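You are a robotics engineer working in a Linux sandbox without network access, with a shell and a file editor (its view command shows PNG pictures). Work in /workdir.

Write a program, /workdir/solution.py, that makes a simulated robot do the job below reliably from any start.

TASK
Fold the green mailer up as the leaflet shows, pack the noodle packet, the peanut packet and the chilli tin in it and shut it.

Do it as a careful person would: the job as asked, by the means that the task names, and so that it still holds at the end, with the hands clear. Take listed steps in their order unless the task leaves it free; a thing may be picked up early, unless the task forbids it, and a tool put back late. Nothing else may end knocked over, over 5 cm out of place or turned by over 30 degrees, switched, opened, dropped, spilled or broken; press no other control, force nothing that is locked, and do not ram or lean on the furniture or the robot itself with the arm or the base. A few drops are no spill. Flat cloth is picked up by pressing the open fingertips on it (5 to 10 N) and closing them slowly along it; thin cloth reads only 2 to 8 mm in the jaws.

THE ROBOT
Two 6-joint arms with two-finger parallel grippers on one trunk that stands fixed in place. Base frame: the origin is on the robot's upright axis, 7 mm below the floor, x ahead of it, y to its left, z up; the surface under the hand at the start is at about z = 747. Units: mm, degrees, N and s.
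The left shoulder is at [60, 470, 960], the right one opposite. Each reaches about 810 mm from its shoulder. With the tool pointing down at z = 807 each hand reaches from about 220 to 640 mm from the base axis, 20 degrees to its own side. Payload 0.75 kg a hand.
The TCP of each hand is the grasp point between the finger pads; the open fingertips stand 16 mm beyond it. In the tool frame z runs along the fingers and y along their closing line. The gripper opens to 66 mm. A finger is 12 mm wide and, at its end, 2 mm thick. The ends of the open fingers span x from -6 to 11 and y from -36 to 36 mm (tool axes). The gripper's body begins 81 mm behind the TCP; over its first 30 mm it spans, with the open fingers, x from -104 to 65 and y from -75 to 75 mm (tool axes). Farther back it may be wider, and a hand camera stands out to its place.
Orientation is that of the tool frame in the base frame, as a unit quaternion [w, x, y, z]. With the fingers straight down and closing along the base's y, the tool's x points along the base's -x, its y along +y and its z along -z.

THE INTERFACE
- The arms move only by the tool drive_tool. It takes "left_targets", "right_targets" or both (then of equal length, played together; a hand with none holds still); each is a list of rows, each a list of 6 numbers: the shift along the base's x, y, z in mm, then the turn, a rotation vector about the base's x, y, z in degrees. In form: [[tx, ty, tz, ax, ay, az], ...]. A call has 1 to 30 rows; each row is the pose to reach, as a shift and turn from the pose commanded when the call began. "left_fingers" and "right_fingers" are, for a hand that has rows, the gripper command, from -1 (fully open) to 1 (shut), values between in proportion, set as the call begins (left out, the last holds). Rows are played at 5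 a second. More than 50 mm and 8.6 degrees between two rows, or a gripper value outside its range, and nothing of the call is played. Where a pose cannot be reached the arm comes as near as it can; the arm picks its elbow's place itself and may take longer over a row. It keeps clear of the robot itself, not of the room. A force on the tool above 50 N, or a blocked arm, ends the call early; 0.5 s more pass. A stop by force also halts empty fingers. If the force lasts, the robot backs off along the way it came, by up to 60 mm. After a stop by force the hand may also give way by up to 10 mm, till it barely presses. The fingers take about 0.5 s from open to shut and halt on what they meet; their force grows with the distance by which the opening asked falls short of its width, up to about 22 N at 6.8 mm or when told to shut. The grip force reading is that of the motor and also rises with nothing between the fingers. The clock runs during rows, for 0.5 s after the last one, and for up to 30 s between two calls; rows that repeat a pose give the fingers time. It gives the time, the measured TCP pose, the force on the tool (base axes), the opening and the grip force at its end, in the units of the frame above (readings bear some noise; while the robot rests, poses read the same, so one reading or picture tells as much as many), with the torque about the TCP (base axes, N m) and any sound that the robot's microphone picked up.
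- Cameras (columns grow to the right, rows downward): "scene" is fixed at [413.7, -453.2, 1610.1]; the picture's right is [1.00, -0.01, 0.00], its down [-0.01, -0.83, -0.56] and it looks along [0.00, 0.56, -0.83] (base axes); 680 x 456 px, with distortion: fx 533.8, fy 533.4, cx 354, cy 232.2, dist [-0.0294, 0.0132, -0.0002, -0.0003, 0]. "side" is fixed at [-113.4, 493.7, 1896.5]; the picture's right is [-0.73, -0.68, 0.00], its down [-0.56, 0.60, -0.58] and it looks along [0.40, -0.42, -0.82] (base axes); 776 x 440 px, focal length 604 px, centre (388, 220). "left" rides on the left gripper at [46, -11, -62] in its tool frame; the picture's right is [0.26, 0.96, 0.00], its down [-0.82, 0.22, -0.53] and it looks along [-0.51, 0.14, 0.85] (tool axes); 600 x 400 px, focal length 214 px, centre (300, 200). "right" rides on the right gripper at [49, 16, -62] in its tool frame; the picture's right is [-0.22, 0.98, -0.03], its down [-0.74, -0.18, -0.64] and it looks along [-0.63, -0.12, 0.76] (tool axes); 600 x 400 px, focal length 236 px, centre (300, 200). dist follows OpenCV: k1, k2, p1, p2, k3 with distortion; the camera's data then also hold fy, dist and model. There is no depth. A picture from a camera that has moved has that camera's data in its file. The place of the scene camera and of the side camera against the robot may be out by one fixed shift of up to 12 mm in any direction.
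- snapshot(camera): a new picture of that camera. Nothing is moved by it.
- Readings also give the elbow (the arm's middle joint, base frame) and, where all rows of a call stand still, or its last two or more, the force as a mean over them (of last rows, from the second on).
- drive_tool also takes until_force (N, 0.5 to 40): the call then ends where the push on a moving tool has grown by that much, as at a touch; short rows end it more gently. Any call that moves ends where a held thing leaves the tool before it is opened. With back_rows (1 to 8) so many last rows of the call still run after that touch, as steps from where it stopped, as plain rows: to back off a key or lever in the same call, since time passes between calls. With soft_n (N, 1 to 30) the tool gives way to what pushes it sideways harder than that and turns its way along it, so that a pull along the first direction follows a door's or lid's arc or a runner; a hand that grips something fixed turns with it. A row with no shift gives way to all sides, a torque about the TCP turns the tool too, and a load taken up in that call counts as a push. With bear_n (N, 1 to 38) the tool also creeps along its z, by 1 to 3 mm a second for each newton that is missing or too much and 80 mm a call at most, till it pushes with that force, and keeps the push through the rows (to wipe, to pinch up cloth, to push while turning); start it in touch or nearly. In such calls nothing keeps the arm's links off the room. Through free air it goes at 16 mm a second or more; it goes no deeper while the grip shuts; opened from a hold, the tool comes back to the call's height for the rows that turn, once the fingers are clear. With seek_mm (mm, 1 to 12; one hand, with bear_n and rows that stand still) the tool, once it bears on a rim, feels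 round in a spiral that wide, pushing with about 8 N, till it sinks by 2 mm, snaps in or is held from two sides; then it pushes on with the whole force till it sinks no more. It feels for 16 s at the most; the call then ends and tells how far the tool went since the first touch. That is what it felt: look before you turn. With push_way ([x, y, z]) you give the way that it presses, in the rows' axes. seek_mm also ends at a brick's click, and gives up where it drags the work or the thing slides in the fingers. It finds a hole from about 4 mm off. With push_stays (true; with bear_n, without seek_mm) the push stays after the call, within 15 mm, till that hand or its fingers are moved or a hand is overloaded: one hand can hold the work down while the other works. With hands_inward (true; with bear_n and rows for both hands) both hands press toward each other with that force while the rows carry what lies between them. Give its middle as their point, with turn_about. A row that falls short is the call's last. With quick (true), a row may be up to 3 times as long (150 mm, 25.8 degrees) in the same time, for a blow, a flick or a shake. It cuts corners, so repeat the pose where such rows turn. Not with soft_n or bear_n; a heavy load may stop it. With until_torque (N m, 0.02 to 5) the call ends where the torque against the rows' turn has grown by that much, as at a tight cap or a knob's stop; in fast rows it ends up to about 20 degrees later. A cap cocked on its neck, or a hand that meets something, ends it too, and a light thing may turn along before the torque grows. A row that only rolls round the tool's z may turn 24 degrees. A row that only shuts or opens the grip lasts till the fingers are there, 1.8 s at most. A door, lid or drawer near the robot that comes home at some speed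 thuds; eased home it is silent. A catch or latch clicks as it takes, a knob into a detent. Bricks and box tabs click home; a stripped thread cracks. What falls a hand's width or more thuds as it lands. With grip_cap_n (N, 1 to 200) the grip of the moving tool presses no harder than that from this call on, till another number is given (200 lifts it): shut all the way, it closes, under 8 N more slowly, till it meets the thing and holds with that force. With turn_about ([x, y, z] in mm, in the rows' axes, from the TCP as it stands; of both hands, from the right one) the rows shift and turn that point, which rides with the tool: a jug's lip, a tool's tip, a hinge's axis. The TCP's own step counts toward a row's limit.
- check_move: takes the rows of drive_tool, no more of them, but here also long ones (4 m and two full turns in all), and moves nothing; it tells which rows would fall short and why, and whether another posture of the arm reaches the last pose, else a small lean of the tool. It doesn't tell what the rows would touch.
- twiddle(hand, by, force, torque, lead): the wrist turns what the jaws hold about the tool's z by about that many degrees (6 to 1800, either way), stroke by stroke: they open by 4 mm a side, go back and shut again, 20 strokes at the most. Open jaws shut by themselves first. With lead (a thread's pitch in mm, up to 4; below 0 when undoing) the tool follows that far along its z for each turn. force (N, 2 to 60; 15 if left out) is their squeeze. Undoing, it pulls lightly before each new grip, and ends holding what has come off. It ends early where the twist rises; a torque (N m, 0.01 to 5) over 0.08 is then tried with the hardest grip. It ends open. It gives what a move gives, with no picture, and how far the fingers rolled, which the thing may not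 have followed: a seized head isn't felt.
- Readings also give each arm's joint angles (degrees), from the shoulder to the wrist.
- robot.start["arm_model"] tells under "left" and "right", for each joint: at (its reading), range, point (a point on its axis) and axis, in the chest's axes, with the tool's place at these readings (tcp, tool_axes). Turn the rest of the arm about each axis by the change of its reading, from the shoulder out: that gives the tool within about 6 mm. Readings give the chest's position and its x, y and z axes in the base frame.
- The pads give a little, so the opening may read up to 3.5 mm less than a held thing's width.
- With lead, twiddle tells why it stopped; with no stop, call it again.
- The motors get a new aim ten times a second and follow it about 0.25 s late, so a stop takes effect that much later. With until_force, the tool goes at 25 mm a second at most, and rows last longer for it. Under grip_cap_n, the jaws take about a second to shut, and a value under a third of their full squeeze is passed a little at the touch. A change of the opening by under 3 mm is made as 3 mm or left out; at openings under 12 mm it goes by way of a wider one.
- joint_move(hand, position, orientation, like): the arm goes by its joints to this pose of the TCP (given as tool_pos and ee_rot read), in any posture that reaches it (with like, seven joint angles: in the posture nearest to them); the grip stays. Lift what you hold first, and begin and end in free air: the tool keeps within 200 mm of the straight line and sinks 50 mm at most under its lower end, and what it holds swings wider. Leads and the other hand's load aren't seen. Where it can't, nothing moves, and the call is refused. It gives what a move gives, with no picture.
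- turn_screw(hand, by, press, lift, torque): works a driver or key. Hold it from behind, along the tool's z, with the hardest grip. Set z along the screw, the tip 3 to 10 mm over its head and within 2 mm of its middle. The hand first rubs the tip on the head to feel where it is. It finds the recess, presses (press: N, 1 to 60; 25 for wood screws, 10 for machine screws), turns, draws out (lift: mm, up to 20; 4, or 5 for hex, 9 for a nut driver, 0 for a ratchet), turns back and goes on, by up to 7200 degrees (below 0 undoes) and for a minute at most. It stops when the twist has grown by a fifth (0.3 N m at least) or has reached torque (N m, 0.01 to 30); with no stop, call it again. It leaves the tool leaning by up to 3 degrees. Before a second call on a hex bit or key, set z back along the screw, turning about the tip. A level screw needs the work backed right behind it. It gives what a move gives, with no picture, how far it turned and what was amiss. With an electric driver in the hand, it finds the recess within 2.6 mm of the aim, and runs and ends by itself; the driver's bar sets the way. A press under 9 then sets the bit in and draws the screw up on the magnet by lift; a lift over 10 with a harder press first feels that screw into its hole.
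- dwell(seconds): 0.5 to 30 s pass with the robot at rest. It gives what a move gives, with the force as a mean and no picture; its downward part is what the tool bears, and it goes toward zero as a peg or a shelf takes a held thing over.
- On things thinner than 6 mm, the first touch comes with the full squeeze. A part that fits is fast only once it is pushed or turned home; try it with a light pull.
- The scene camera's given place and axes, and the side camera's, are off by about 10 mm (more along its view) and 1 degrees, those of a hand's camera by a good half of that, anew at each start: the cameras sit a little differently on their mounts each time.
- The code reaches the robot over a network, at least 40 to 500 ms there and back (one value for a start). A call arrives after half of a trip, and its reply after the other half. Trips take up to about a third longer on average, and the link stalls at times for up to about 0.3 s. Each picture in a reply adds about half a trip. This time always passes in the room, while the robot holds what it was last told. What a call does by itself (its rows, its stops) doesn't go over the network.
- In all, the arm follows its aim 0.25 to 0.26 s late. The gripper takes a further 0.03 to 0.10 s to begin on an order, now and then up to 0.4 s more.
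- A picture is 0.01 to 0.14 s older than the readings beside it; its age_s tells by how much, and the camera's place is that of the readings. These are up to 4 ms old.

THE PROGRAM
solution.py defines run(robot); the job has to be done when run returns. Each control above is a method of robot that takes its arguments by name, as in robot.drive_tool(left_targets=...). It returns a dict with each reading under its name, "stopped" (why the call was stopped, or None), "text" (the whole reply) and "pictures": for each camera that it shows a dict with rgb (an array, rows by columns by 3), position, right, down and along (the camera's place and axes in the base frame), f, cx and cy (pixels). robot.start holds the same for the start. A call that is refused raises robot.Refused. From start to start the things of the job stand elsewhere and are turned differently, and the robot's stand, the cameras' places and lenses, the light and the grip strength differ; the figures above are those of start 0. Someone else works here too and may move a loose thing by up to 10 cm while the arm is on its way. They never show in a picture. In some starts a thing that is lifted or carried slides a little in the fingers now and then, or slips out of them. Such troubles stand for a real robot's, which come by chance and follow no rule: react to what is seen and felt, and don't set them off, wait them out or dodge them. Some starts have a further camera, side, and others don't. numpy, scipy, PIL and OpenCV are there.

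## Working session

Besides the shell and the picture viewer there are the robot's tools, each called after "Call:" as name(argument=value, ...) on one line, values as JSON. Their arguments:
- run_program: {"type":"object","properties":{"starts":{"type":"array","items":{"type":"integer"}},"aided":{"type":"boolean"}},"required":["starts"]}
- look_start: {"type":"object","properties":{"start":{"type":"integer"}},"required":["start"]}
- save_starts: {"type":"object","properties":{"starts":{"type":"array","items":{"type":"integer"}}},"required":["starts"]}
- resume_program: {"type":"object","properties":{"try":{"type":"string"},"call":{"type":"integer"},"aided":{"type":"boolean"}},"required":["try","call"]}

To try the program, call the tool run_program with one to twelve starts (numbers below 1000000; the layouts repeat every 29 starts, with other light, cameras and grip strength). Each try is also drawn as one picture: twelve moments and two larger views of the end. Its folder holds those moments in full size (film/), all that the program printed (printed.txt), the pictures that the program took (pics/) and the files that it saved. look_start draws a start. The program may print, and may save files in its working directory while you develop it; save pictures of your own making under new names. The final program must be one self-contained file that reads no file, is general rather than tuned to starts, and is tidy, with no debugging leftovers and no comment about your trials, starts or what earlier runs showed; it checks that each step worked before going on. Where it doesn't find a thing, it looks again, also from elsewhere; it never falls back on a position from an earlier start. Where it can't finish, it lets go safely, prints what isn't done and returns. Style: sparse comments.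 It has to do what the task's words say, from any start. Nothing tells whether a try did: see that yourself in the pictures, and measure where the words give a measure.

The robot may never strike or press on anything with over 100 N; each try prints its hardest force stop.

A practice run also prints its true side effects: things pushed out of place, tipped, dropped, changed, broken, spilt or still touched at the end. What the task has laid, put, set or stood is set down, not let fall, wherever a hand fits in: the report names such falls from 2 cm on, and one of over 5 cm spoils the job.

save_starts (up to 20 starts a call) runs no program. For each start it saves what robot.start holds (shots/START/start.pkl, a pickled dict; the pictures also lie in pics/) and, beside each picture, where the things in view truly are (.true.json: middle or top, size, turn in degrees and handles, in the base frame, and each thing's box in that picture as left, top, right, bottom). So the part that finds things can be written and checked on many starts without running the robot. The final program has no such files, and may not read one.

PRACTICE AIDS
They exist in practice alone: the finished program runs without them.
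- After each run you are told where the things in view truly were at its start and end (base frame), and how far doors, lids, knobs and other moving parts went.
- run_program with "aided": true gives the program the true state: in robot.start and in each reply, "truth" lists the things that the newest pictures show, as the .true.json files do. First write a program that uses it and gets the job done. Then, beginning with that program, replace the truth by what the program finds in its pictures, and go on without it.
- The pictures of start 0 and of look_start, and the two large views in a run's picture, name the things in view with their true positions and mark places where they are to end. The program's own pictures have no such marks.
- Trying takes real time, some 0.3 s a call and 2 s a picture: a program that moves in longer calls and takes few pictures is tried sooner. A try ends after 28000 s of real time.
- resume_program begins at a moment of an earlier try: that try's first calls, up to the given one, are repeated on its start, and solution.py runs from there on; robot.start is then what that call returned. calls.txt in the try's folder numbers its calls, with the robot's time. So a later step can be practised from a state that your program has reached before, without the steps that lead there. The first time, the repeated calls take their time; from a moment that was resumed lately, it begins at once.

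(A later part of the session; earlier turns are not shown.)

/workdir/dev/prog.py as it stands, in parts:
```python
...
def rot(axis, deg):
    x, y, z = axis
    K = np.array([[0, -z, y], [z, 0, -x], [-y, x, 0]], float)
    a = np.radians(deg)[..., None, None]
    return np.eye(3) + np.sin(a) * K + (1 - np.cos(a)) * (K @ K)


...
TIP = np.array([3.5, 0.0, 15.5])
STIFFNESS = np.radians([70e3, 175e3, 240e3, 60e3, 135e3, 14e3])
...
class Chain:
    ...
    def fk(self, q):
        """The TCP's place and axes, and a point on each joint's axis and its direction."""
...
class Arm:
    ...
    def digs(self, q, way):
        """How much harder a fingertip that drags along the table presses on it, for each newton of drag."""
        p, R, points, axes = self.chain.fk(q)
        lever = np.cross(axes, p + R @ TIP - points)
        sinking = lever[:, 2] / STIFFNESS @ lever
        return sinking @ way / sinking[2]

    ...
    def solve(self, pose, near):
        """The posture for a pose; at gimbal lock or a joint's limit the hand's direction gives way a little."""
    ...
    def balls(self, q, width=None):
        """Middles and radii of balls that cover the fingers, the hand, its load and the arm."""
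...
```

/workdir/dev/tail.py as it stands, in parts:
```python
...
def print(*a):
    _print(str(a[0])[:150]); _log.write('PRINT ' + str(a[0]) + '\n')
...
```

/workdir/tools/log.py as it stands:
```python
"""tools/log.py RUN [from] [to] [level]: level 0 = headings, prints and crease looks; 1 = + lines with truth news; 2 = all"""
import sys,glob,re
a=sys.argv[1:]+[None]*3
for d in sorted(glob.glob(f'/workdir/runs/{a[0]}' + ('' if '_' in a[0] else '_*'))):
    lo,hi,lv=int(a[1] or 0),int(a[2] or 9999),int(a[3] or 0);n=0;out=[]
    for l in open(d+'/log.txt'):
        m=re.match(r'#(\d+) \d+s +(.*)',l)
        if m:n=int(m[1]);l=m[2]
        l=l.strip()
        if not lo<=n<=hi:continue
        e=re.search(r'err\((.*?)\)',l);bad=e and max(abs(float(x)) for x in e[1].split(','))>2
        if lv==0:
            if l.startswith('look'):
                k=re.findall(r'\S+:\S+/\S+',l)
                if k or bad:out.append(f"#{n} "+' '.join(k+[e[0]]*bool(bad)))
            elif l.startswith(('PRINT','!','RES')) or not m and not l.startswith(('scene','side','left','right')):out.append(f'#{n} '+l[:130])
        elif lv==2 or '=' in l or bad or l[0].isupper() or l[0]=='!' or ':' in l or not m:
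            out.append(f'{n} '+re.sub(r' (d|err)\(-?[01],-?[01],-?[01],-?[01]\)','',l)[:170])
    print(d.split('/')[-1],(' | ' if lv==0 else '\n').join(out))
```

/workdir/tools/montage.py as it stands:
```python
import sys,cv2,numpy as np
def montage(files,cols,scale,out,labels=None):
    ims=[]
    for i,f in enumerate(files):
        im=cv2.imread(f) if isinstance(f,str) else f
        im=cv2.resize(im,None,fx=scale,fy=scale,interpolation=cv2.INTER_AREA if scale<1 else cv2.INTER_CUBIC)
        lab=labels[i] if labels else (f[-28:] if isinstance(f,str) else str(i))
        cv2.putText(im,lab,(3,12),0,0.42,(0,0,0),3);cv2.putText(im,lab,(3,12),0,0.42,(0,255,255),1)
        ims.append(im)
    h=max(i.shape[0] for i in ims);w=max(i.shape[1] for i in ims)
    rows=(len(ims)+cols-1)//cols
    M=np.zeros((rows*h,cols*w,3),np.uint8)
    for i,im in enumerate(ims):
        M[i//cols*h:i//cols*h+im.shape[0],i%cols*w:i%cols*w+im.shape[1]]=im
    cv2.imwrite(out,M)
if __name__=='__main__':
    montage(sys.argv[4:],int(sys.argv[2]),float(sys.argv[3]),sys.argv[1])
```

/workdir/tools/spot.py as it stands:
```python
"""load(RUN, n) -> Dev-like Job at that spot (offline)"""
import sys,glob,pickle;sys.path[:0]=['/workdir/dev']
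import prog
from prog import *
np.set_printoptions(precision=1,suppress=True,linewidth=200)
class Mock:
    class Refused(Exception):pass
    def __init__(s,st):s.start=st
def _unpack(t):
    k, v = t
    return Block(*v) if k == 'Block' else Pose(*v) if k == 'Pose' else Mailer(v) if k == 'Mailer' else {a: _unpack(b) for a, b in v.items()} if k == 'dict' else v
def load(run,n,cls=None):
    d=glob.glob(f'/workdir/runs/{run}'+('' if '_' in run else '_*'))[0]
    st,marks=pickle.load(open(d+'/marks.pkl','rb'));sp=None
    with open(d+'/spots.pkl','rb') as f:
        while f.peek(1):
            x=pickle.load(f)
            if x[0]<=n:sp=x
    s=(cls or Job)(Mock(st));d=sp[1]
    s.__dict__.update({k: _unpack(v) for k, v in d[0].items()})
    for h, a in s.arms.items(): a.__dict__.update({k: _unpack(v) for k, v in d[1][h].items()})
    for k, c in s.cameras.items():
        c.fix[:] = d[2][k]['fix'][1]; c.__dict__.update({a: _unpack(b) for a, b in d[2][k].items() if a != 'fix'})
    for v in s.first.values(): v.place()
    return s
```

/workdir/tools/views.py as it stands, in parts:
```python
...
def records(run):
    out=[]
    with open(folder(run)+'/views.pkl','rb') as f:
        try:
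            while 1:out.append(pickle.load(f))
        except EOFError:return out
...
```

Call:
run_program(starts=[1,6,9,14], aided=true)

```text
start 1: the program ran to its end; ended at 718 s after 454 calls; force stops 0; side effects: none; picture: runs/135_start1/film.png
truly, at the start (base frame, mm): green mailer middle [324.0, -142.0, 749.0], turned -89.0 degrees; noodle packet middle [339.0, 163.0, 764.0], turned 76.0 degrees; green mailer inside top [328.0, -142.0, 751.0], turned -89.0 degrees; peanut packet middle [436.0, 159.0, 763.0], turned 75.0 degrees; chilli tin middle [524.0, 128.0, 764.0], turned -170.0 degrees; green mailer left inner wall middle [322.0, 52.0, 749.0], turned to 0.0 degrees (shut 90.0, open 0.0); small goods board middle [426.0, 148.0, 752.0], turned -108.0 degrees; green mailer left wall top middle [322.0, 18.0, 749.0], turned to 0.0 degrees (shut 90.0, open 0.0); green mailer front wall middle [236.0, -143.0, 749.0], turned to 0.0 degrees (shut 90.0, open 0.0); green mailer left outer wall middle [323.0, -17.0, 749.0], turned to -0.0 degrees (shut 90.0, open 0.0); green mailer back wall middle [412.0, -141.0, 749.0], turned to -0.0 degrees (shut 90.0, open 0.0); green mailer right outer wall middle [325.0, -267.0, 749.0], turned to -0.0 degrees (shut 90.0, open 0.0); green mailer left back ear middle [410.0, -26.0, 749.0], turned to 0.0 degrees (shut 90.0, open 0.0); green mailer right front ear middle [238.0, -258.0, 749.0], turned to -0.0 degrees (shut 90.0, open 0.0); green mailer right back ear middle [412.0, -256.0, 749.0], turned to 0.0 degrees (shut 90.0, open 0.0); green mailer left front ear middle [236.0, -28.0, 749.0], turned to -0.0 degrees (shut 90.0, open 0.0)
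truly, at the end (base frame, mm): green mailer middle [361.0, -73.0, 749.0], turned -102.0 degrees; noodle packet middle [339.0, 163.0, 764.0], turned 76.0 degrees; green mailer inside top [365.0, -74.0, 751.0], turned -102.0 degrees; peanut packet middle [371.0, -48.0, 759.0], turned -13.0 degrees; chilli tin middle [358.0, -113.0, 760.0], turned 153.0 degrees; green mailer right lid wing middle [393.0, -186.0, 868.0], turned to 21.6 degrees (shut 90.0, open 0.0); napkin middle [515.0, 369.0, 764.0], its own corners [[545.0, 412.0, 767.0], [609.0, 290.0, 757.0], [462.0, 310.0, 749.0], [418.0, 452.0, 749.0]], 25% lying open; green mailer right wall top middle [342.0, -161.0, 813.0], turned to 81.0 degrees (shut 90.0, open 0.0); green mailer right outer wall middle [341.0, -164.0, 781.0], turned to 89.6 degrees (shut 90.0, open 0.0); green mailer right inner wall middle [343.0, -157.0, 783.0], turned to 98.3 degrees (shut 90.0, open 0.0); green mailer right front ear middle [311.0, -154.0, 780.0], turned to 89.5 degrees (shut 90.0, open 0.0); green mailer tuck flap middle [432.0, -88.0, 949.0], turned to -0.0 degrees (shut 90.0, open 0.0); small goods board middle [426.0, 148.0, 752.0], turned -108.0 degrees; green mailer lid middle [423.0, -86.0, 867.0], turned to -5.4 degrees (shut 90.0, open 0.0); green mailer back wall middle [417.0, -85.0, 781.0], turned to 89.1 degrees (shut 90.0, open 0.0); green mailer front wall middle [305.0, -61.0, 781.0], turned to 89.1 degrees (shut 90.0, open 0.0)
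truly, parts that move: green mailer left inner wall turns from 90 (shut) to 0 (open) degrees: 0 at the start, 0 to 108.3 on the way, 90.8 at the end; green mailer left wall top turns from 90 (shut) to 0 (open) degrees: 0 at the start, 0 to 96.7 on the way, 88.5 at the end; green mailer front wall turns from 90 (shut) to 0 (open) degrees: 0 at the start, 0 to 150.8 on the way, 89.1 at the end; green mailer left outer wall turns from 90 (shut) to 0 (open) degrees: -0 at the start, -0.1 to 90.5 on the way, 89.6 at the end; green mailer back wall turns from 90 (shut) to 0 (open) degrees: -0 at the start, -0 to 89.1 on the way, 89.1 at the end; green mailer right outer wall turns from 90 (shut) to 0 (open) degrees: -0 at the start, -0.7 to 90.4 on the way, 89.6 at the end; green mailer left back ear turns from 90 (shut) to 0 (open) degrees: 0 at the start, -22.8 to 172 on the way, 89.5 at the end; green mailer right front ear turns from 90 (shut) to 0 (open) degrees: -0 at the start, -35 to 172 on the way, 89.5 at the end
packing the noodle packet: it is no longer where it was
packing the noodle packet: it is no longer where it was
STUCK step 6: the noodle packet is not in sight
marks 0:0 1:66 2:122 3:162 4:268 5:316 6:356 sim 718 real 1141

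start 6: the program ran to its end; ended at 774 s after 483 calls; force stops 0; side effects: none; picture: runs/135_start6/film.png
truly, at the start (base frame, mm): green mailer middle [363.0, -134.0, 742.0], turned -87.0 degrees; noodle packet middle [378.0, 204.0, 757.0], turned -129.0 degrees; green mailer inside top [367.0, -133.0, 744.0], turned -87.0 degrees; peanut packet middle [449.0, 191.0, 757.0], turned -124.0 degrees; chilli tin middle [568.0, 196.0, 757.0], turned 165.0 degrees; small goods board middle [462.0, 195.0, 745.0], turned -103.0 degrees; green mailer front wall middle [275.0, -138.0, 742.0], turned to 0.0 degrees (shut 90.0, open 0.0); green mailer left inner wall middle [353.0, 60.0, 742.0], turned to 0.0 degrees (shut 90.0, open 0.0); green mailer left wall top middle [355.0, 26.0, 742.0], turned to 0.0 degrees (shut 90.0, open 0.0); green mailer left front ear middle [270.0, -23.0, 742.0], turned to -0.0 degrees (shut 90.0, open 0.0); green mailer left outer wall middle [356.0, -9.0, 742.0], turned to -0.0 degrees (shut 90.0, open 0.0); green mailer back wall middle [451.0, -129.0, 742.0], turned to -0.0 degrees (shut 90.0, open 0.0); green mailer right front ear middle [282.0, -253.0, 742.0], turned to -0.0 degrees (shut 90.0, open 0.0); green mailer right outer wall middle [369.0, -258.0, 742.0], turned to -0.0 degrees (shut 90.0, open 0.0); green mailer left back ear middle [443.0, -14.0, 742.0], turned to 0.0 degrees (shut 90.0, open 0.0); green mailer right wall top middle [371.0, -293.0, 742.0], turned to 0.0 degrees (shut 90.0, open 0.0)
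truly, at the end (base frame, mm): napkin middle [562.0, 402.0, 757.0], its own corners [[595.0, 443.0, 759.0], [651.0, 317.0, 750.0], [505.0, 347.0, 741.0], [472.0, 492.0, 741.0]], 25% lying open; green mailer right wall top middle [355.0, -151.0, 805.0], turned to 89.3 degrees (shut 90.0, open 0.0); green mailer right outer wall middle [355.0, -154.0, 774.0], turned to 89.6 degrees (shut 90.0, open 0.0); small goods board middle [462.0, 195.0, 745.0], turned -103.0 degrees; green mailer right inner wall middle [356.0, -147.0, 774.0], turned to 90.0 degrees (shut 90.0, open 0.0); green mailer right lid wing middle [358.0, -141.0, 780.0], turned to 95.4 degrees (shut 90.0, open 0.0); green mailer lid middle [369.0, -62.0, 803.0], turned to 91.3 degrees (shut 90.0, open 0.0); green mailer back wall middle [424.0, -70.0, 774.0], turned to 91.1 degrees (shut 90.0, open 0.0); green mailer front wall middle [313.0, -53.0, 773.0], turned to 89.2 degrees (shut 90.0, open 0.0); green mailer left wall top middle [383.0, 28.0, 805.0], turned to 86.2 degrees (shut 90.0, open 0.0)
truly, parts that move: green mailer front wall turns from 90 (shut) to 0 (open) degrees: 0 at the start, 0 to 149.7 on the way, 89.2 at the end; green mailer left inner wall turns from 90 (shut) to 0 (open) degrees: 0 at the start, 0 to 110.8 on the way, 93.1 at the end; green mailer left wall top turns from 90 (shut) to 0 (open) degrees: 0 at the start, 0 to 94.3 on the way, 86.2 at the end; green mailer left front ear turns from 90 (shut) to 0 (open) degrees: -0 at the start, -35.9 to 172 on the way, 89.5 at the end; green mailer left outer wall turns from 90 (shut) to 0 (open) degrees: -0 at the start, -0.1 to 90.5 on the way, 89.6 at the end; green mailer back wall turns from 90 (shut) to 0 (open) degrees: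 -0 at the start, -0 to 91.2 on the way, 91.1 at the end; green mailer right front ear turns from 90 (shut) to 0 (open) degrees: -0 at the start, -30 to 172 on the way, 89.5 at the end; green mailer right outer wall turns from 90 (shut) to 0 (open) degrees: -0 at the start, -0.7 to 90.4 on the way, 89.6 at the end
marks 0:0 1:65 2:115 3:153 4:244 5:288 6:328 7:406 8:460 9:481 sim 774 real 1239

start 9: the program ran to its end; ended at 269 s after 144 calls; force stops 2, the hardest at 62 N; side effects: none; picture: runs/135_start9/film.png
truly, at the start (base frame, mm): green mailer middle [350.0, -169.0, 741.0], turned -113.0 degrees; noodle packet middle [324.0, 170.0, 757.0], turned 108.0 degrees; green mailer inside top [354.0, -171.0, 743.0], turned -113.0 degrees; peanut packet middle [416.0, 168.0, 756.0], turned -6.0 degrees; chilli tin middle [494.0, 169.0, 756.0], turned 104.0 degrees; green mailer front wall middle [269.0, -135.0, 741.0], turned to 0.0 degrees (shut 90.0, open 0.0); green mailer left front ear middle [314.0, -29.0, 741.0], turned to -0.0 degrees (shut 90.0, open 0.0); green mailer left outer wall middle [398.0, -54.0, 741.0], turned to -0.0 degrees (shut 90.0, open 0.0); green mailer back wall middle [431.0, -203.0, 741.0], turned to -0.0 degrees (shut 90.0, open 0.0); green mailer right front ear middle [225.0, -241.0, 741.0], turned to -0.0 degrees (shut 90.0, open 0.0); green mailer right outer wall middle [301.0, -284.0, 741.0], turned to -0.0 degrees (shut 90.0, open 0.0); green mailer left wall top middle [412.0, -22.0, 741.0], turned to 0.0 degrees (shut 90.0, open 0.0); green mailer left back ear middle [474.0, -97.0, 741.0], turned to 0.0 degrees (shut 90.0, open 0.0); green mailer right wall top middle [288.0, -316.0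, 741.0], turned to 0.0 degrees (shut 90.0, open 0.0); green mailer right back ear middle [385.0, -309.0, 741.0], turned to 0.0 degrees (shut 90.0, open 0.0); green mailer left inner wall middle [425.0, 10.0, 741.0], turned to 0.0 degrees (shut 90.0, open 0.0)
truly, at the end (base frame, mm): green mailer middle [353.0, -172.0, 741.0], turned -112.0 degrees; noodle packet middle [324.0, 170.0, 757.0], turned 108.0 degrees; green mailer inside top [357.0, -174.0, 743.0], turned -112.0 degrees; peanut packet middle [416.0, 168.0, 756.0], turned -6.0 degrees; chilli tin middle [494.0, 169.0, 756.0], turned 104.0 degrees; green mailer right inner wall middle [280.0, -352.0, 741.0], turned to -0.0 degrees (shut 90.0, open 0.0); green mailer right wall top middle [293.0, -320.0, 741.0], turned to -0.0 degrees (shut 90.0, open 0.0); green mailer right back ear middle [390.0, -311.0, 741.0], turned to 0.0 degrees (shut 90.0, open 0.0); green mailer right outer wall middle [306.0, -288.0, 741.0], turned to 0.0 degrees (shut 90.0, open 0.0); green mailer right lid wing middle [477.0, -332.0, 754.0], turned to 34.4 degrees (shut 90.0, open 0.0); napkin middle [513.0, 380.0, 756.0], its own corners [[543.0, 425.0, 758.0], [610.0, 304.0, 749.0], [462.0, 320.0, 740.0], [414.0, 461.0, 740.0]], 25% lying open; green mailer right front ear middle [229.0, -246.0, 741.0], turned to 0.0 degrees (shut 90.0, open 0.0); green mailer back wall middle [435.0, -205.0, 741.0], turned to 0.0 degrees (shut 90.0, open 0.0); small goods board middle [417.0, 183.0, 743.0], turned -88.0 degrees; green mailer lid middle [515.0, -238.0, 741.0], turned to -0.0 degrees (shut 90.0, open 0.0); green mailer tuck flap middle [591.0, -269.0, 741.0], turned to 0.0 degrees (shut 90.0, open 0.0)
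truly, parts that move: green mailer front wall turns from 90 (shut) to 0 (open) degrees: 0 at the start, 0 to 0 on the way, 0 at the end; green mailer left front ear turns from 90 (shut) to 0 (open) degrees: -0 at the start, -0 to -0 on the way, 0 at the end; green mailer left outer wall turns from 90 (shut) to 0 (open) degrees: -0 at the start, -0 to -0 on the way, 0 at the end; green mailer back wall turns from 90 (shut) to 0 (open) degrees: -0 at the start, -0 to 5 on the way, 0 at the end; green mailer right front ear turns from 90 (shut) to 0 (open) degrees: -0 at the start, -0 to -0 on the way, 0 at the end; green mailer right outer wall turns from 90 (shut) to 0 (open) degrees: -0 at the start, -0 to -0 on the way, 0 at the end; green mailer left wall top turns from 90 (shut) to 0 (open) degrees: 0 at the start, 0 to 0 on the way, -0 at the end; green mailer left back ear turns from 90 (shut) to 0 (open) degrees: 0 at the start, 0 to 0 on the way, 0 at the end
folding the back: stopped in row 8 (right hand): the force on the tool passed its limit at 62 N (the readings are from after the stop); the commanded 
folding the back: the fingers lost their hold
folding the back: the fingers lost their hold
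folding the back: the fingers lost their hold
STUCK step 1: the back does not stay folded
marks 0:0 1:62 sim 269 real 392

start 14: the program ran to its end; ended at 115 s after 68 calls; force stops 0; side effects: none; picture: runs/135_start14/film.png
truly, at the start (base frame, mm): green mailer middle [352.0, -160.0, 734.0], turned -104.0 degrees; noodle packet middle [402.0, 180.0, 750.0], turned 64.0 degrees; green mailer inside top [356.0, -161.0, 736.0], turned -104.0 degrees; peanut packet middle [482.0, 199.0, 750.0], turned -122.0 degrees; chilli tin middle [599.0, 160.0, 750.0], turned 137.0 degrees; green mailer front wall middle [267.0, -138.0, 734.0], turned to 0.0 degrees (shut 90.0, open 0.0); green mailer left front ear middle [297.0, -27.0, 734.0], turned to -0.0 degrees (shut 90.0, open 0.0); green mailer left outer wall middle [383.0, -39.0, 734.0], turned to -0.0 degrees (shut 90.0, open 0.0); green mailer back wall middle [437.0, -182.0, 734.0], turned to -0.0 degrees (shut 90.0, open 0.0); green mailer left wall top middle [392.0, -5.0, 734.0], turned to 0.0 degrees (shut 90.0, open 0.0); green mailer left back ear middle [465.0, -70.0, 734.0], turned to 0.0 degrees (shut 90.0, open 0.0); green mailer right front ear middle [239.0, -250.0, 734.0], turned to -0.0 degrees (shut 90.0, open 0.0); green mailer right outer wall middle [321.0, -281.0, 734.0], turned to -0.0 degrees (shut 90.0, open 0.0); green mailer left inner wall middle [400.0, 28.0, 734.0], turned to 0.0 degrees (shut 90.0, open 0.0); small goods board middle [487.0, 184.0, 737.0], turned -98.0 degrees; green mailer right back ear middle [407.0, -293.0, 734.0], turned to 0.0 degrees (shut 90.0, open 0.0)
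truly, at the end (base frame, mm): green mailer middle [352.0, -160.0, 734.0], turned -104.0 degrees; noodle packet middle [402.0, 180.0, 750.0], turned 64.0 degrees; green mailer inside top [356.0, -161.0, 736.0], turned -104.0 degrees; peanut packet middle [482.0, 199.0, 750.0], turned -122.0 degrees; chilli tin middle [599.0, 160.0, 750.0], turned 137.0 degrees; green mailer right inner wall middle [303.0, -348.0, 734.0], turned to 0.0 degrees (shut 90.0, open 0.0); green mailer right wall top middle [312.0, -315.0, 734.0], turned to 0.0 degrees (shut 90.0, open 0.0); green mailer right outer wall middle [321.0, -281.0, 734.0], turned to -0.0 degrees (shut 90.0, open 0.0); green mailer right back ear middle [407.0, -293.0, 734.0], turned to 0.0 degrees (shut 90.0, open 0.0); green mailer right lid wing middle [495.0, -306.0, 734.0], turned to 0.0 degrees (shut 90.0, open 0.0); green mailer right front ear middle [239.0, -250.0, 734.0], turned to -0.0 degrees (shut 90.0, open 0.0); green mailer back wall middle [437.0, -182.0, 734.0], turned to -0.0 degrees (shut 90.0, open 0.0); small goods board middle [487.0, 184.0, 737.0], turned -98.0 degrees; green mailer lid middle [521.0, -204.0, 734.0], turned to -0.0 degrees (shut 90.0, open 0.0); green mailer front wall middle [267.0, -138.0, 734.0], turned to 0.0 degrees (shut 90.0, open 0.0); napkin middle [659.0, 378.0, 749.0], its own corners [[697.0, 416.0, 752.0], [739.0, 285.0, 742.0], [597.0, 329.0, 734.0], [578.0, 477.0, 734.0]], 25% lying open
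truly, parts that move: green mailer front wall turns from 90 (shut) to 0 (open) degrees: 0 at the start, 0 to 0 on the way, 0 at the end; green mailer left front ear turns from 90 (shut) to 0 (open) degrees: -0 at the start, -0 to -0 on the way, -0 at the end; green mailer left outer wall turns from 90 (shut) to 0 (open) degrees: -0 at the start, -0 to -0 on the way, -0 at the end; green mailer back wall turns from 90 (shut) to 0 (open) degrees: -0 at the start, -0 to -0 on the way, -0 at the end; green mailer left wall top turns from 90 (shut) to 0 (open) degrees: 0 at the start, 0 to 0 on the way, 0 at the end; green mailer left back ear turns from 90 (shut) to 0 (open) degrees: 0 at the start, 0 to 0 on the way, 0 at the end; green mailer right front ear turns from 90 (shut) to 0 (open) degrees: -0 at the start, -0 to -0 on the way, -0 at the end; green mailer right outer wall turns from 90 (shut) to 0 (open) degrees: -0 at the start, -0 to -0 on the way, -0 at the end
STUCK step 0: the noodle packet is not in sight
marks 0:0 sim 115 real 117
```

```bash
cd /workdir; python3 tools/log.py 135; grep -h 'spot nood' runs/135_start{14,1,6,9}/log.txt | cut -d' ' -f1,5-7 | tr '\n' '|'
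```

```text
135_start1 #50 err(5,-2,-5,-1) | #89 ! refused | #95 back:43/42 | #122 back:77/81 | #122 ! refused | #162 front:84/84 | #175 Rbe:79/76 | #188 Rfe:86/88 | #200 Rbe:93/92 | #200 ! refused | #213 Rfe:94/94 | #239 Lbe:85/78 | #247 Lfe:73/74 | #260 Lbe:95/93 | #268 Lfe:90/91 | #283 Louter:25/17 | #308 ! click, click  Linner=91 Ltop=89 | #329 Router:25/18 | #345 ! click, click | #421 PRINT packing the noodle packet: it is no longer where it was | #431 PRINT packing the noodle packet: it is no longer where it was | #450 PRINT STUCK step 6: the noodle packet is not in sight | #451 PRINT marks 0:0 1:66 2:122 3:162 4:268 5:316 6:356 sim 718 real 1141
135_start14 #49 err(3,0,3,-1) | #65 PRINT STUCK step 0: the noodle packet is not in sight | #68 PRINT marks 0:0 sim 115 real 117
135_start6 #49 err(4,-4,1,0) | #90 back:42/42 | #115 back:82/82 | #153 front:85/83 | #163 Rbe:74/75 | #173 Rfe:72/76 | #185 Rbe:94/94 | #196 Rfe:90/93 | #214 Lbe:71/78 | #222 Lfe:73/72 | #236 Lbe:89/93 | #244 Lfe:90/92 | #257 Louter:22/16 | #280 ! click, click  Linner=93 Ltop=86 | #297 Router:24/18 | #320 ! click, click  Rtop=89 Rinner=91 | #407 ! refused | #429 Lwing:95/95 | #448 tuck:59/57 | #460 Rwing:98/96 | #481 lid:86/91 tuck:87/88 | #482 PRINT marks 0:0 1:65 2:115 3:153 4:244 5:288 6:328 7:406 8:460 9:481 sim 774 real 1239
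135_start9 #50 err(0,3,-2,0) | #81 !  stopped in row 8 (right hand): the force on the tool passed its limit at 62 N (the readings are from after the stop); the comma | #81 PRINT folding the back: stopped in row 8 (right hand): the force on the tool passed its limit at 62 N (the readings are from after | #89 back:-0/-0 | #97 PRINT folding the back: the fingers lost their hold | #104 back:-0/0 | #111 PRINT folding the back: the fingers lost their hold | #114 ! refused | #120 back:-0/0 | #128 PRINT folding the back: the fingers lost their hold | #131 !  stopped (left hand): the force on the tool passed its limit at 50 N (the readings are from after the stop); the commanded pose  | #138 back:-0/0 | #138 PRINT STUCK step 1: the back does not stay folded | #143 PRINT marks 0:0 1:62 sim 269 real 392
#51 (728,47,741) 0.51 err(326,-133,-9,26)|#53 (728,47,741) 0.52 err(326,-133,-9,26)|#55 (557,-348,741) 0.37 err(155,-528,-9,74)|#57 (411,180,749) 0.54 err(9,0,-1,-1)|#59 (588,376,741) 0.55 err(186,196,-9,-22)|#61 (730,47,741) 0.52 err(328,-133,-9,26)|#63 (303,52,741) 0.41 err(-99,-128,-9,20)|#65 (411,182,749) 0.46 err(9,2,-1,-1)|#52 (340,160,764) 0.72 err(1,-3,0,-4)|#54 (622,-82,756) 0.50 err(283,-245,-8,14)|#56 (250,-324,756) 0.56 err(-89,-487,-8,17)|#58 (621,-127,756) 0.56 err(282,-290,-8,14)|#60 (465,440,756) 0.60 err(126,277,-8,-73)|#62 (666,96,756) 0.60 err(327,-67,-8,-76)|#64 (470,-288,756) 0.45 err(131,-451,-8,71)|#66 (339,165,764) 1.15 err(0,2,0,-1)|#368 (664,88,756) 0.61 err(323,-75,-8,-79)|#393 (340,164,764) 1.09 err(-1,1,1,-1)|#415 (340,164,764) 1.17 err(-1,1,1,-1)|#421 (338,152,764) 0.64 err(-3,-11,1,-1)|#425 (342,168,764) 1.05 err(1,5,1,-1)|#431 (338,154,764) 0.71 err(-4,-10,1,-1)|#435 (402,76,756) 0.64 err(61,-87,-8,86)|#437 (404,74,756) 0.66 err(63,-89,-8,86)|#439 (379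,-238,756) 0.40 err(38,-401,-8,-88)|#441 (400,62,756) 0.64 err(58,-101,-8,86)|#443 (340,164,764) 0.71 err(-1,1,1,-1)|#445 (412,74,756) 0.69 err(71,-89,-8,86)|#448 (361,-244,756) 0.45 err(20,-407,-8,-88)|#450 (400,60,756) 0.67 err(58,-103,-8,86)|#51 (597,339,749) 0.55 err(219,135,-8,-69)|#53 (597,337,749) 0.53 err(219,133,-8,-60)|#55 (613,-362,749) 0.37 err(235,-566,-8,84)|#57 (651,-71,749) 0.52 err(273,-275,-8,39)|#59 (525,382,749) 0.55 err(147,178,-8,-90)|#61 (475,293,749) 0.50 err(97,89,-8,-63)|#63 (445,62,749) 0.38 err(67,-142,-8,18)|#65 (377,207,758) 1.07 err(-1,3,1,0)|#340 (379,209,758) 1.23 err(-1,1,1,0)|#363 (377,205,758) 0.83 err(-3,-3,1,0)|#365 (379,209,758) 1.05 err(-1,1,1,0)|#387 (379,209,758) 0.95 err(-1,1,1,0)|#393 (377,207,758) 1.14 err(-4,-2,1,0)|#52 (510,274,748) 0.56 err(186,104,-9,72)|#54 (474,274,748) 0.48 err(150,104,-9,75)|#56 (381,76,748) 0.35 err(57,-94,-9,75)|#58 (332,172,756) 0.78 err(8,2,-1,0)|#60 (518,283,748) 0.60 err(194,113,-9,69)|#62 (330,172,756) 1.22 err(6,2,-1,0)|
```

```bash
cd /workdir; cat > /tmp/v.py <<'E'
import sys;sys.path.insert(0,'/workdir/tools')
from views import *
T=[];L=[]
for a in sys.argv[1:]:
    run,N=a.split(':');N=[int(k) for k in N.split(',')]
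    for r in records(run):
        if r['n'] in N:T.append(cv2.resize(cv2.imdecode(r['data']['rgb'],1)[...,::-1],(420,280),interpolation=cv2.INTER_AREA));L.append(f"{run[4:]} {r['n']}")
montage(T,min(3,len(T)),1,'/workdir/view/a.png',L)
E
cp /tmp/v.py tools/raw.py; python3 tools/raw.py 135_start14:51,57,61 135_start1:52,421,435 135_start6:51,53,61
```

```text
(no output)
```

View /workdir/view/a.png

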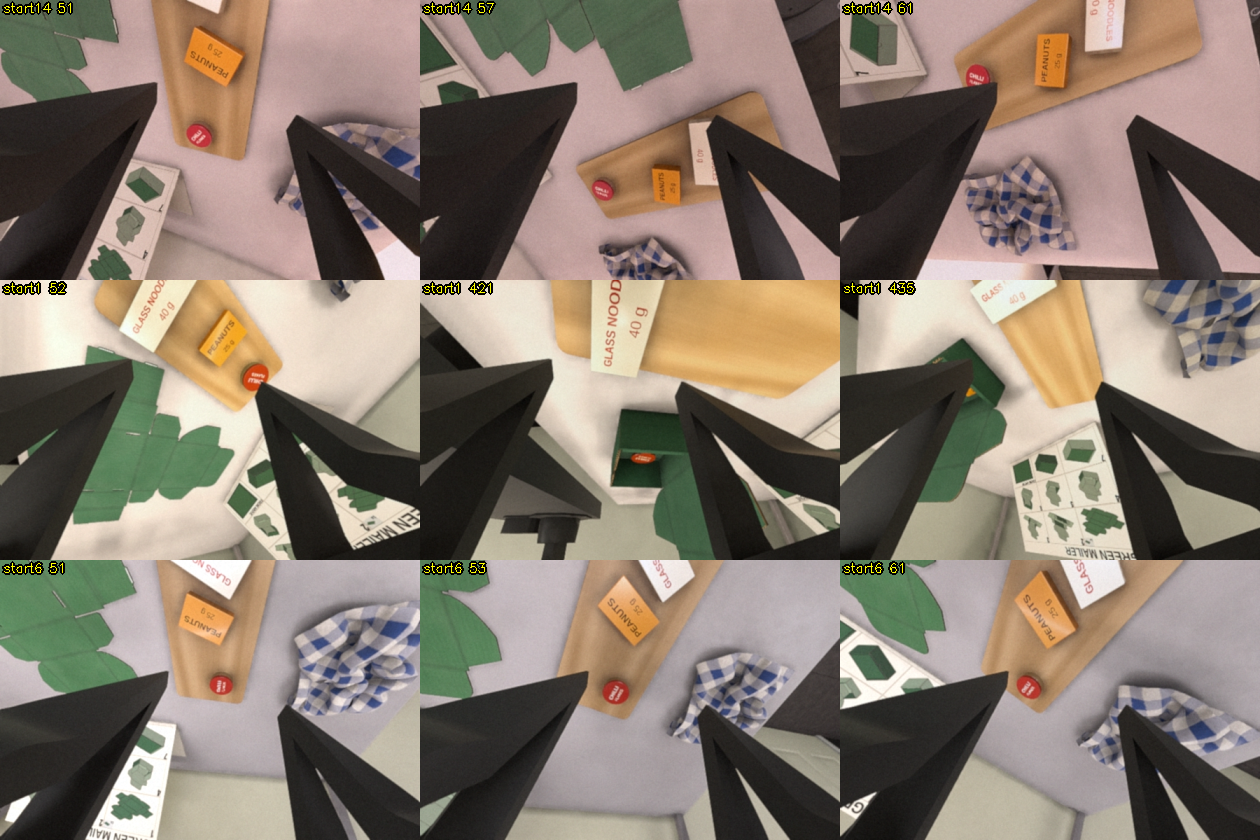

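```bash
cd /workdir; python3 tools/log.py 135_start9 50 100 2 | grep -v spot | cut -c1-140; python3 tools/log.py 135_start6 72 88 2;  python3 tools/log.py 135_start1 72 95 2; grep -h 'Rwing=\|lid=' runs/135_start1/log.txt | cut -c1-120 | tail -8
```

```text
135_start9 50 look (350,-166,739,-23) err(0,3,-2,0)
51 go1 l(-92,373,145) e(-1,-1,-1) L(2,0,-1) w66
53 go1 l(-96,392,144) e(0,1,-1) L(-2,0,4) w66
55 go1 l(-48,84,167) e(-2,-2,2) L(3,-2,-1) w66
57 go1 l(-60,261,180) e(1,2,-1) L(-1,0,-1) w66
59 go1 l(-102,491,203) e(0,1,-0) L(-2,0,1) w66
61 go1 l(-64,417,152) e(-1,-1,0) L(-1,0,2) w66
62 CAL bias 7.2 1.1 -0.6 0.3
62 scene 6.4 -10.9 -6.2 0.2 -0.8 -0.5
62 right -0.8 -0.0 -0.0 2.1 -2.0 1.2 2.4 -0.7 2.7 0.8 -0.1 0.0
62 left -0.3 0.0 0.0 -0.1 -1.3 0.7 -0.7 1.9 -7.1 0.6 0.1 0.0
62 side -14.6 -4.8 -11.2 0.2 -0.2 0.1
62 STEP 1 raising the back wall
62 CREASE back
64 go2 l(-20,65,33) e(-1,-1,3) L(2,-1,-3) w66
67 look (357,-168,740,-23)
68 l(-18,65,9) e(1,-1,3) L(-1,1,0) w60
69 l(-19,66,6) e(-1,0,-3) L(1,-1,-26) w60
72 look (357,-168,740,-23)
73 go1 r(186,-108,44) e(-1,0,0) L(0,0,0) w66
74 r(186,-107,4) e(-1,0,-0) L(-1,-1,-1) w66
75 r(188,-110,5) e(1,-4,-2) L(1,5,1) w54 Rwing=2
76 r(186,-109,4) e(-1,-2,-0) L(-2,-1,-1) w66
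77 r(188,-108,3) e(1,-3,-1) L(-1,3,-4) w57
78 r(186,-95,46) e(-1,2,0) L(0,2,1) w48 Rwing=50
79 r(188,-113,20) e(1,0,0) L(2,1,-2) w66 Rwing=22
80 r(160,-132,29) e(1,-2,1) L(1,2,-5) w65
81 !  stopped in row 8 (right hand): the force on the tool passed its limit at 62 N (the readings are from after the stop); the commanded po
81 r(161,-131,29) e(0,0,0) L(0,0,0) w65
81 PRINT folding the back: stopped in row 8 (right hand): the force on the tool passed its limit at 62 N (the readings are from after the st
82 r(154,-170,60) e(0,-1,-3) L(-3,-2,4) w66
83 l(-18,65,6) e(0,0,0) L(-1,1,-27) w60
86 go3 r(-190,-174,284) e(0,0,1) L(0,-1,2) w66
89 look (358,-169,740,-23) back:-0/-0
92 go3 r(187,-108,45) e(0,-1,1) L(-2,-1,1) w66
93 r(186,-108,4) e(-1,-1,0) L(-2,-1,0) w66
94 r(185,-104,7) e(-2,2,-0) L(1,3,0) w48 Rwing=26
95 r(187,-108,4) e(0,-1,-0) L(-1,0,-2) w66 Rwing=23
96 r(184,-104,3) e(-3,2,-1) L(1,2,-5) w52
97 r(181,-93,45) e(-6,4,-0) L(3,4,-1) w22 back=5 Rwing=65
97 PRINT folding the back: the fingers lost their hold
98 r(182,-99,99) e(0,-1,-1) L(-2,-2,3) w66 back=0 Rwing=31
99 l(-19,65,6) e(0,0,0) L(4,-3,-28) w60
135_start6 74 look (365,-129,742,3)
75 go1 r(186,-106,45) e(-1,1,1) L(0,0,1) w66
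76 r(185,-107,4) e(-2,1,-0) L(-1,-1,-2) w66
77 r(186,-108,3) e(-1,-3,-4) L(3,5,0) w53
78 r(187,-110,3) e(0,-3,-1) L(-5,-1,2) w65
79 r(186,-106,3) e(-1,0,-1) L(0,3,-5) w57
80 r(185,-93,46) e(-2,4,1) L(2,3,-0) w34 Rwing=58
81 r(187,-114,23) e(0,0,3) L(0,0,-1) w66 Rwing=26
82 r(160,-132,30) e(1,-3,1) L(3,2,-3) w66
83 r(153,-66,30) e(4,-7,1) L(-2,3,4) w66 Rwing=31
85 r(32,-72,87) e(4,-4,2) L(-2,3,-1) w66 back=86 lid=3 Rwing=26
86 r(108,-158,71) e(-1,-1,-1) L(1,1,-1) w66 back=42
87 go1 r(-175,-238,310) e(0,1,-0) L(-2,-3,4) w66
135_start1 72 l(-19,66,6) e(-1,0,-2) L(-3,7,-24) w60
75 look (326,-142,749,1)
76 go1 r(186,-106,45) e(-1,1,1) L(1,0,1) w66
77 r(185,-107,2) e(-2,0,-2) L(1,0,-3) w66
78 r(186,-108,4) e(-1,-3,-3) L(4,6,-2) w54 Rwing=3
79 r(186,-107,2) e(-1,0,-2) L(-2,-1,2) w66 Rwing=1
80 r(186,-106,1) e(-1,-1,-3) L(1,4,-3) w58
81 r(185,-93,46) e(-2,3,0) L(1,3,1) w43 Rwing=54
82 r(187,-114,22) e(0,0,2) L(0,0,0) w66 Rwing=23
83 r(159,-132,28) e(0,-2,-0) L(3,2,-3) w66
84 r(152,-67,29) e(4,-8,0) L(-2,3,3) w66 Rwing=31
86 r(30,-72,87) e(2,-3,1) L(-2,3,-3) w66 back=88 lid=3 Rwing=24
87 r(108,-157,73) e(-1,-1,1) L(1,1,-2) w66 back=42
89 ! refused
90 ? right hand out of reach, approached as far as the arm can: row 15 (row 15: the arm would meet the robot's body; short by 6.0 mm and 4.0 degrees)
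92 go2 r(-227,-107,249) e(1,-1,1) L(0,2,-1) w66
92 go5 r(-227,-107,249) e(1,-1,1) L(0,2,-1) w66
95 look (327,-142,749,1) back:43/42
95 CREASE back
#86 147s   r(30,-72,87) e(2,-3,1) L(-2,3,-3) w66 back=88 lid=3 Rwing=24
#114 196s   r(-24,-64,29) e(-3,2,7) L(1,4,-23) w66 Lbe=-23 Rbe=-23 lid=-21 Rwing=21
#115 200s   r(48,-166,93) e(1,1,2) L(-1,-1,-1) w66 Lbe=-8 Rbe=-8 Rwing=18
#119 210s   go4 r(-223,-116,249) e(1,0,-0) L(-1,-1,1) w66 back=81 lid=-6
#129 233s   r(81,-70,103) e(0,0,0) L(2,2,-4) w2 back=78 lid=-3 Rwing=7
#143 251s   r(84,-169,147) e(-1,0,0) L(-1,0,0) w28 Rwing=16
#185 344s   go3 r(-271,-126,281) e(1,-1,0) L(-2,0,0) w0 lid=-5
#331 569s   r(8,-98,83) e(2,-1,-1) L(-1,-1,5) w66 M=343,-142,749,-9,0 Router=90 Rfe=90 Rbe=90 Rtop=12 Rwing=22 Rinner=10
```

```bash
cd /workdir; grep -h '^#81\|^#131' runs/135_start9/log.txt | cut -c1-600; sed -n '80,83p' runs/135_start9/calls.txt | cut -c1-300; ls runs/135_start9/ runs/135_start9/film | tr '\n' ' '; python3 - <<'E'
import sys;sys.path.insert(0,'tools')
from spot import *
np.set_printoptions(precision=2)
for r,n in(('135_start9',80),('135_start6',82),('135_start1',83)):
    j=load(r,n);a=j.arms['right'];R=rot(Z,j.mailer['yaw']);print(a.q,a.digs(a.q,R@V),a.digs(a.q,R@U))
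    m,rr=a.balls(a.q);h=m[:,2]-rr-j.mailer['z']+1.6;print(np.argsort(h)[:5],np.sort(h)[:5])
E
```

```text
#81 139s !  stopped in row 8 (right hand): the force on the tool passed its limit at 62 N (the readings are from after the stop); the commanded pose is now the measured one
#81 139s   r(161,-131,29) e(0,0,0) L(0,0,0) w65
#131 248s !  stopped (left hand): the force on the tool passed its limit at 50 N (the readings are from after the stop); the commanded pose is now the measured one M=353,-172,741,-22,0
80 136.4 s drive_tool
81 138.7 s drive_tool
82 140.2 s drive_tool
83 141.8 s drive_tool
runs/135_start9/: calls.txt film film.png log.txt marks.pkl pics printed.txt solution.py spots.pkl views.pkl  runs/135_start9/film: 00_0s.png 01_18s.png 02_44s.png 03_63s.png 04_74s.png 05_107s.png 06_123s.png 07_149s.png 08_179s.png 09_204s.png 10_243s.png 11_269s.png [ -7.29  36.49 128.38 101.51  57.4  -74.5 ] 0.2758434100164377 0.5845903242017398
[10 11 13 12 15] [-1.08  0.03  2.86  2.92  3.46]
[  3.74  49.57  90.3   74.    63.12 -46.7 ] 0.11057180255642488 0.5125013407832594
[10 11 13 12 15] [-0.68  0.47  3.36  3.42  4.04]
[  0.33  42.48 105.43  83.79  60.93 -48.5 ] 0.09314736089211725 0.53382249919869
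[10 11 12 13 14] [-2.35 -1.21  1.71  1.72  2.4 ]
```

```bash
cd /workdir; python3 - <<'E'
import sys;sys.path.insert(0,'tools')
from spot import *
np.set_printoptions(precision=2)
for r,n in(('135_start9',80),('135_start6',82),('135_start1',83)):
    j=load(r,n);a=j.arms['right'];R=rot(Z,j.mailer['yaw'])
    p,Rr,points,axes=a.chain.fk(a.q)
    for off in (0,-33):
        L=np.cross(axes,p+Rr@(TIP+off*Y)-points);C=np.radians(L.T/STIFFNESS@L);print(r,off,R.T@np.linalg.solve(C,R@[-5,30,0]),np.linalg.solve(C,Z))
E
python3 tools/log.py 135_start9 127 136 2
```

```text
135_start9 0 [ 19.36  37.49 -21.66] [-1.06 -0.48  1.59]
135_start9 -33 [ 16.97  34.18 -22.73] [-1.15 -0.5   1.82]
135_start6 0 [11.07 13.4  -7.16] [-0.85 -0.43  1.03]
135_start6 -33 [ 8.8  12.07 -6.61] [-0.86 -0.42  1.11]
135_start1 0 [12.69 16.14 -8.28] [-0.87 -0.43  1.12]
135_start1 -33 [10.5  14.99 -8.15] [-0.88 -0.43  1.24]
135_start9 127 r(183,-103,3) e(-4,2,-1) L(1,2,-4) w43 Rwing=30
128 r(182,-92,43) e(-5,4,-2) L(2,2,-0) w21 back=5 Rwing=65
128 PRINT folding the back: the fingers lost their hold
129 r(181,-99,98) e(-1,-2,-0) L(-2,-1,3) w66 back=0 Rwing=34
130 l(-18,65,6) e(0,0,-0) L(8,-7,-31) w60
131 !  stopped (left hand): the force on the tool passed its limit at 50 N (the readings are from after the stop); the commanded pose is now the measured one M=353,-172,741,-
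135 go4 r(-189,-169,297) e(0,0,-2) L(0,-1,0) w66
135 go5 r(-189,-169,297) e(0,0,-2) L(0,-1,0) w66
```

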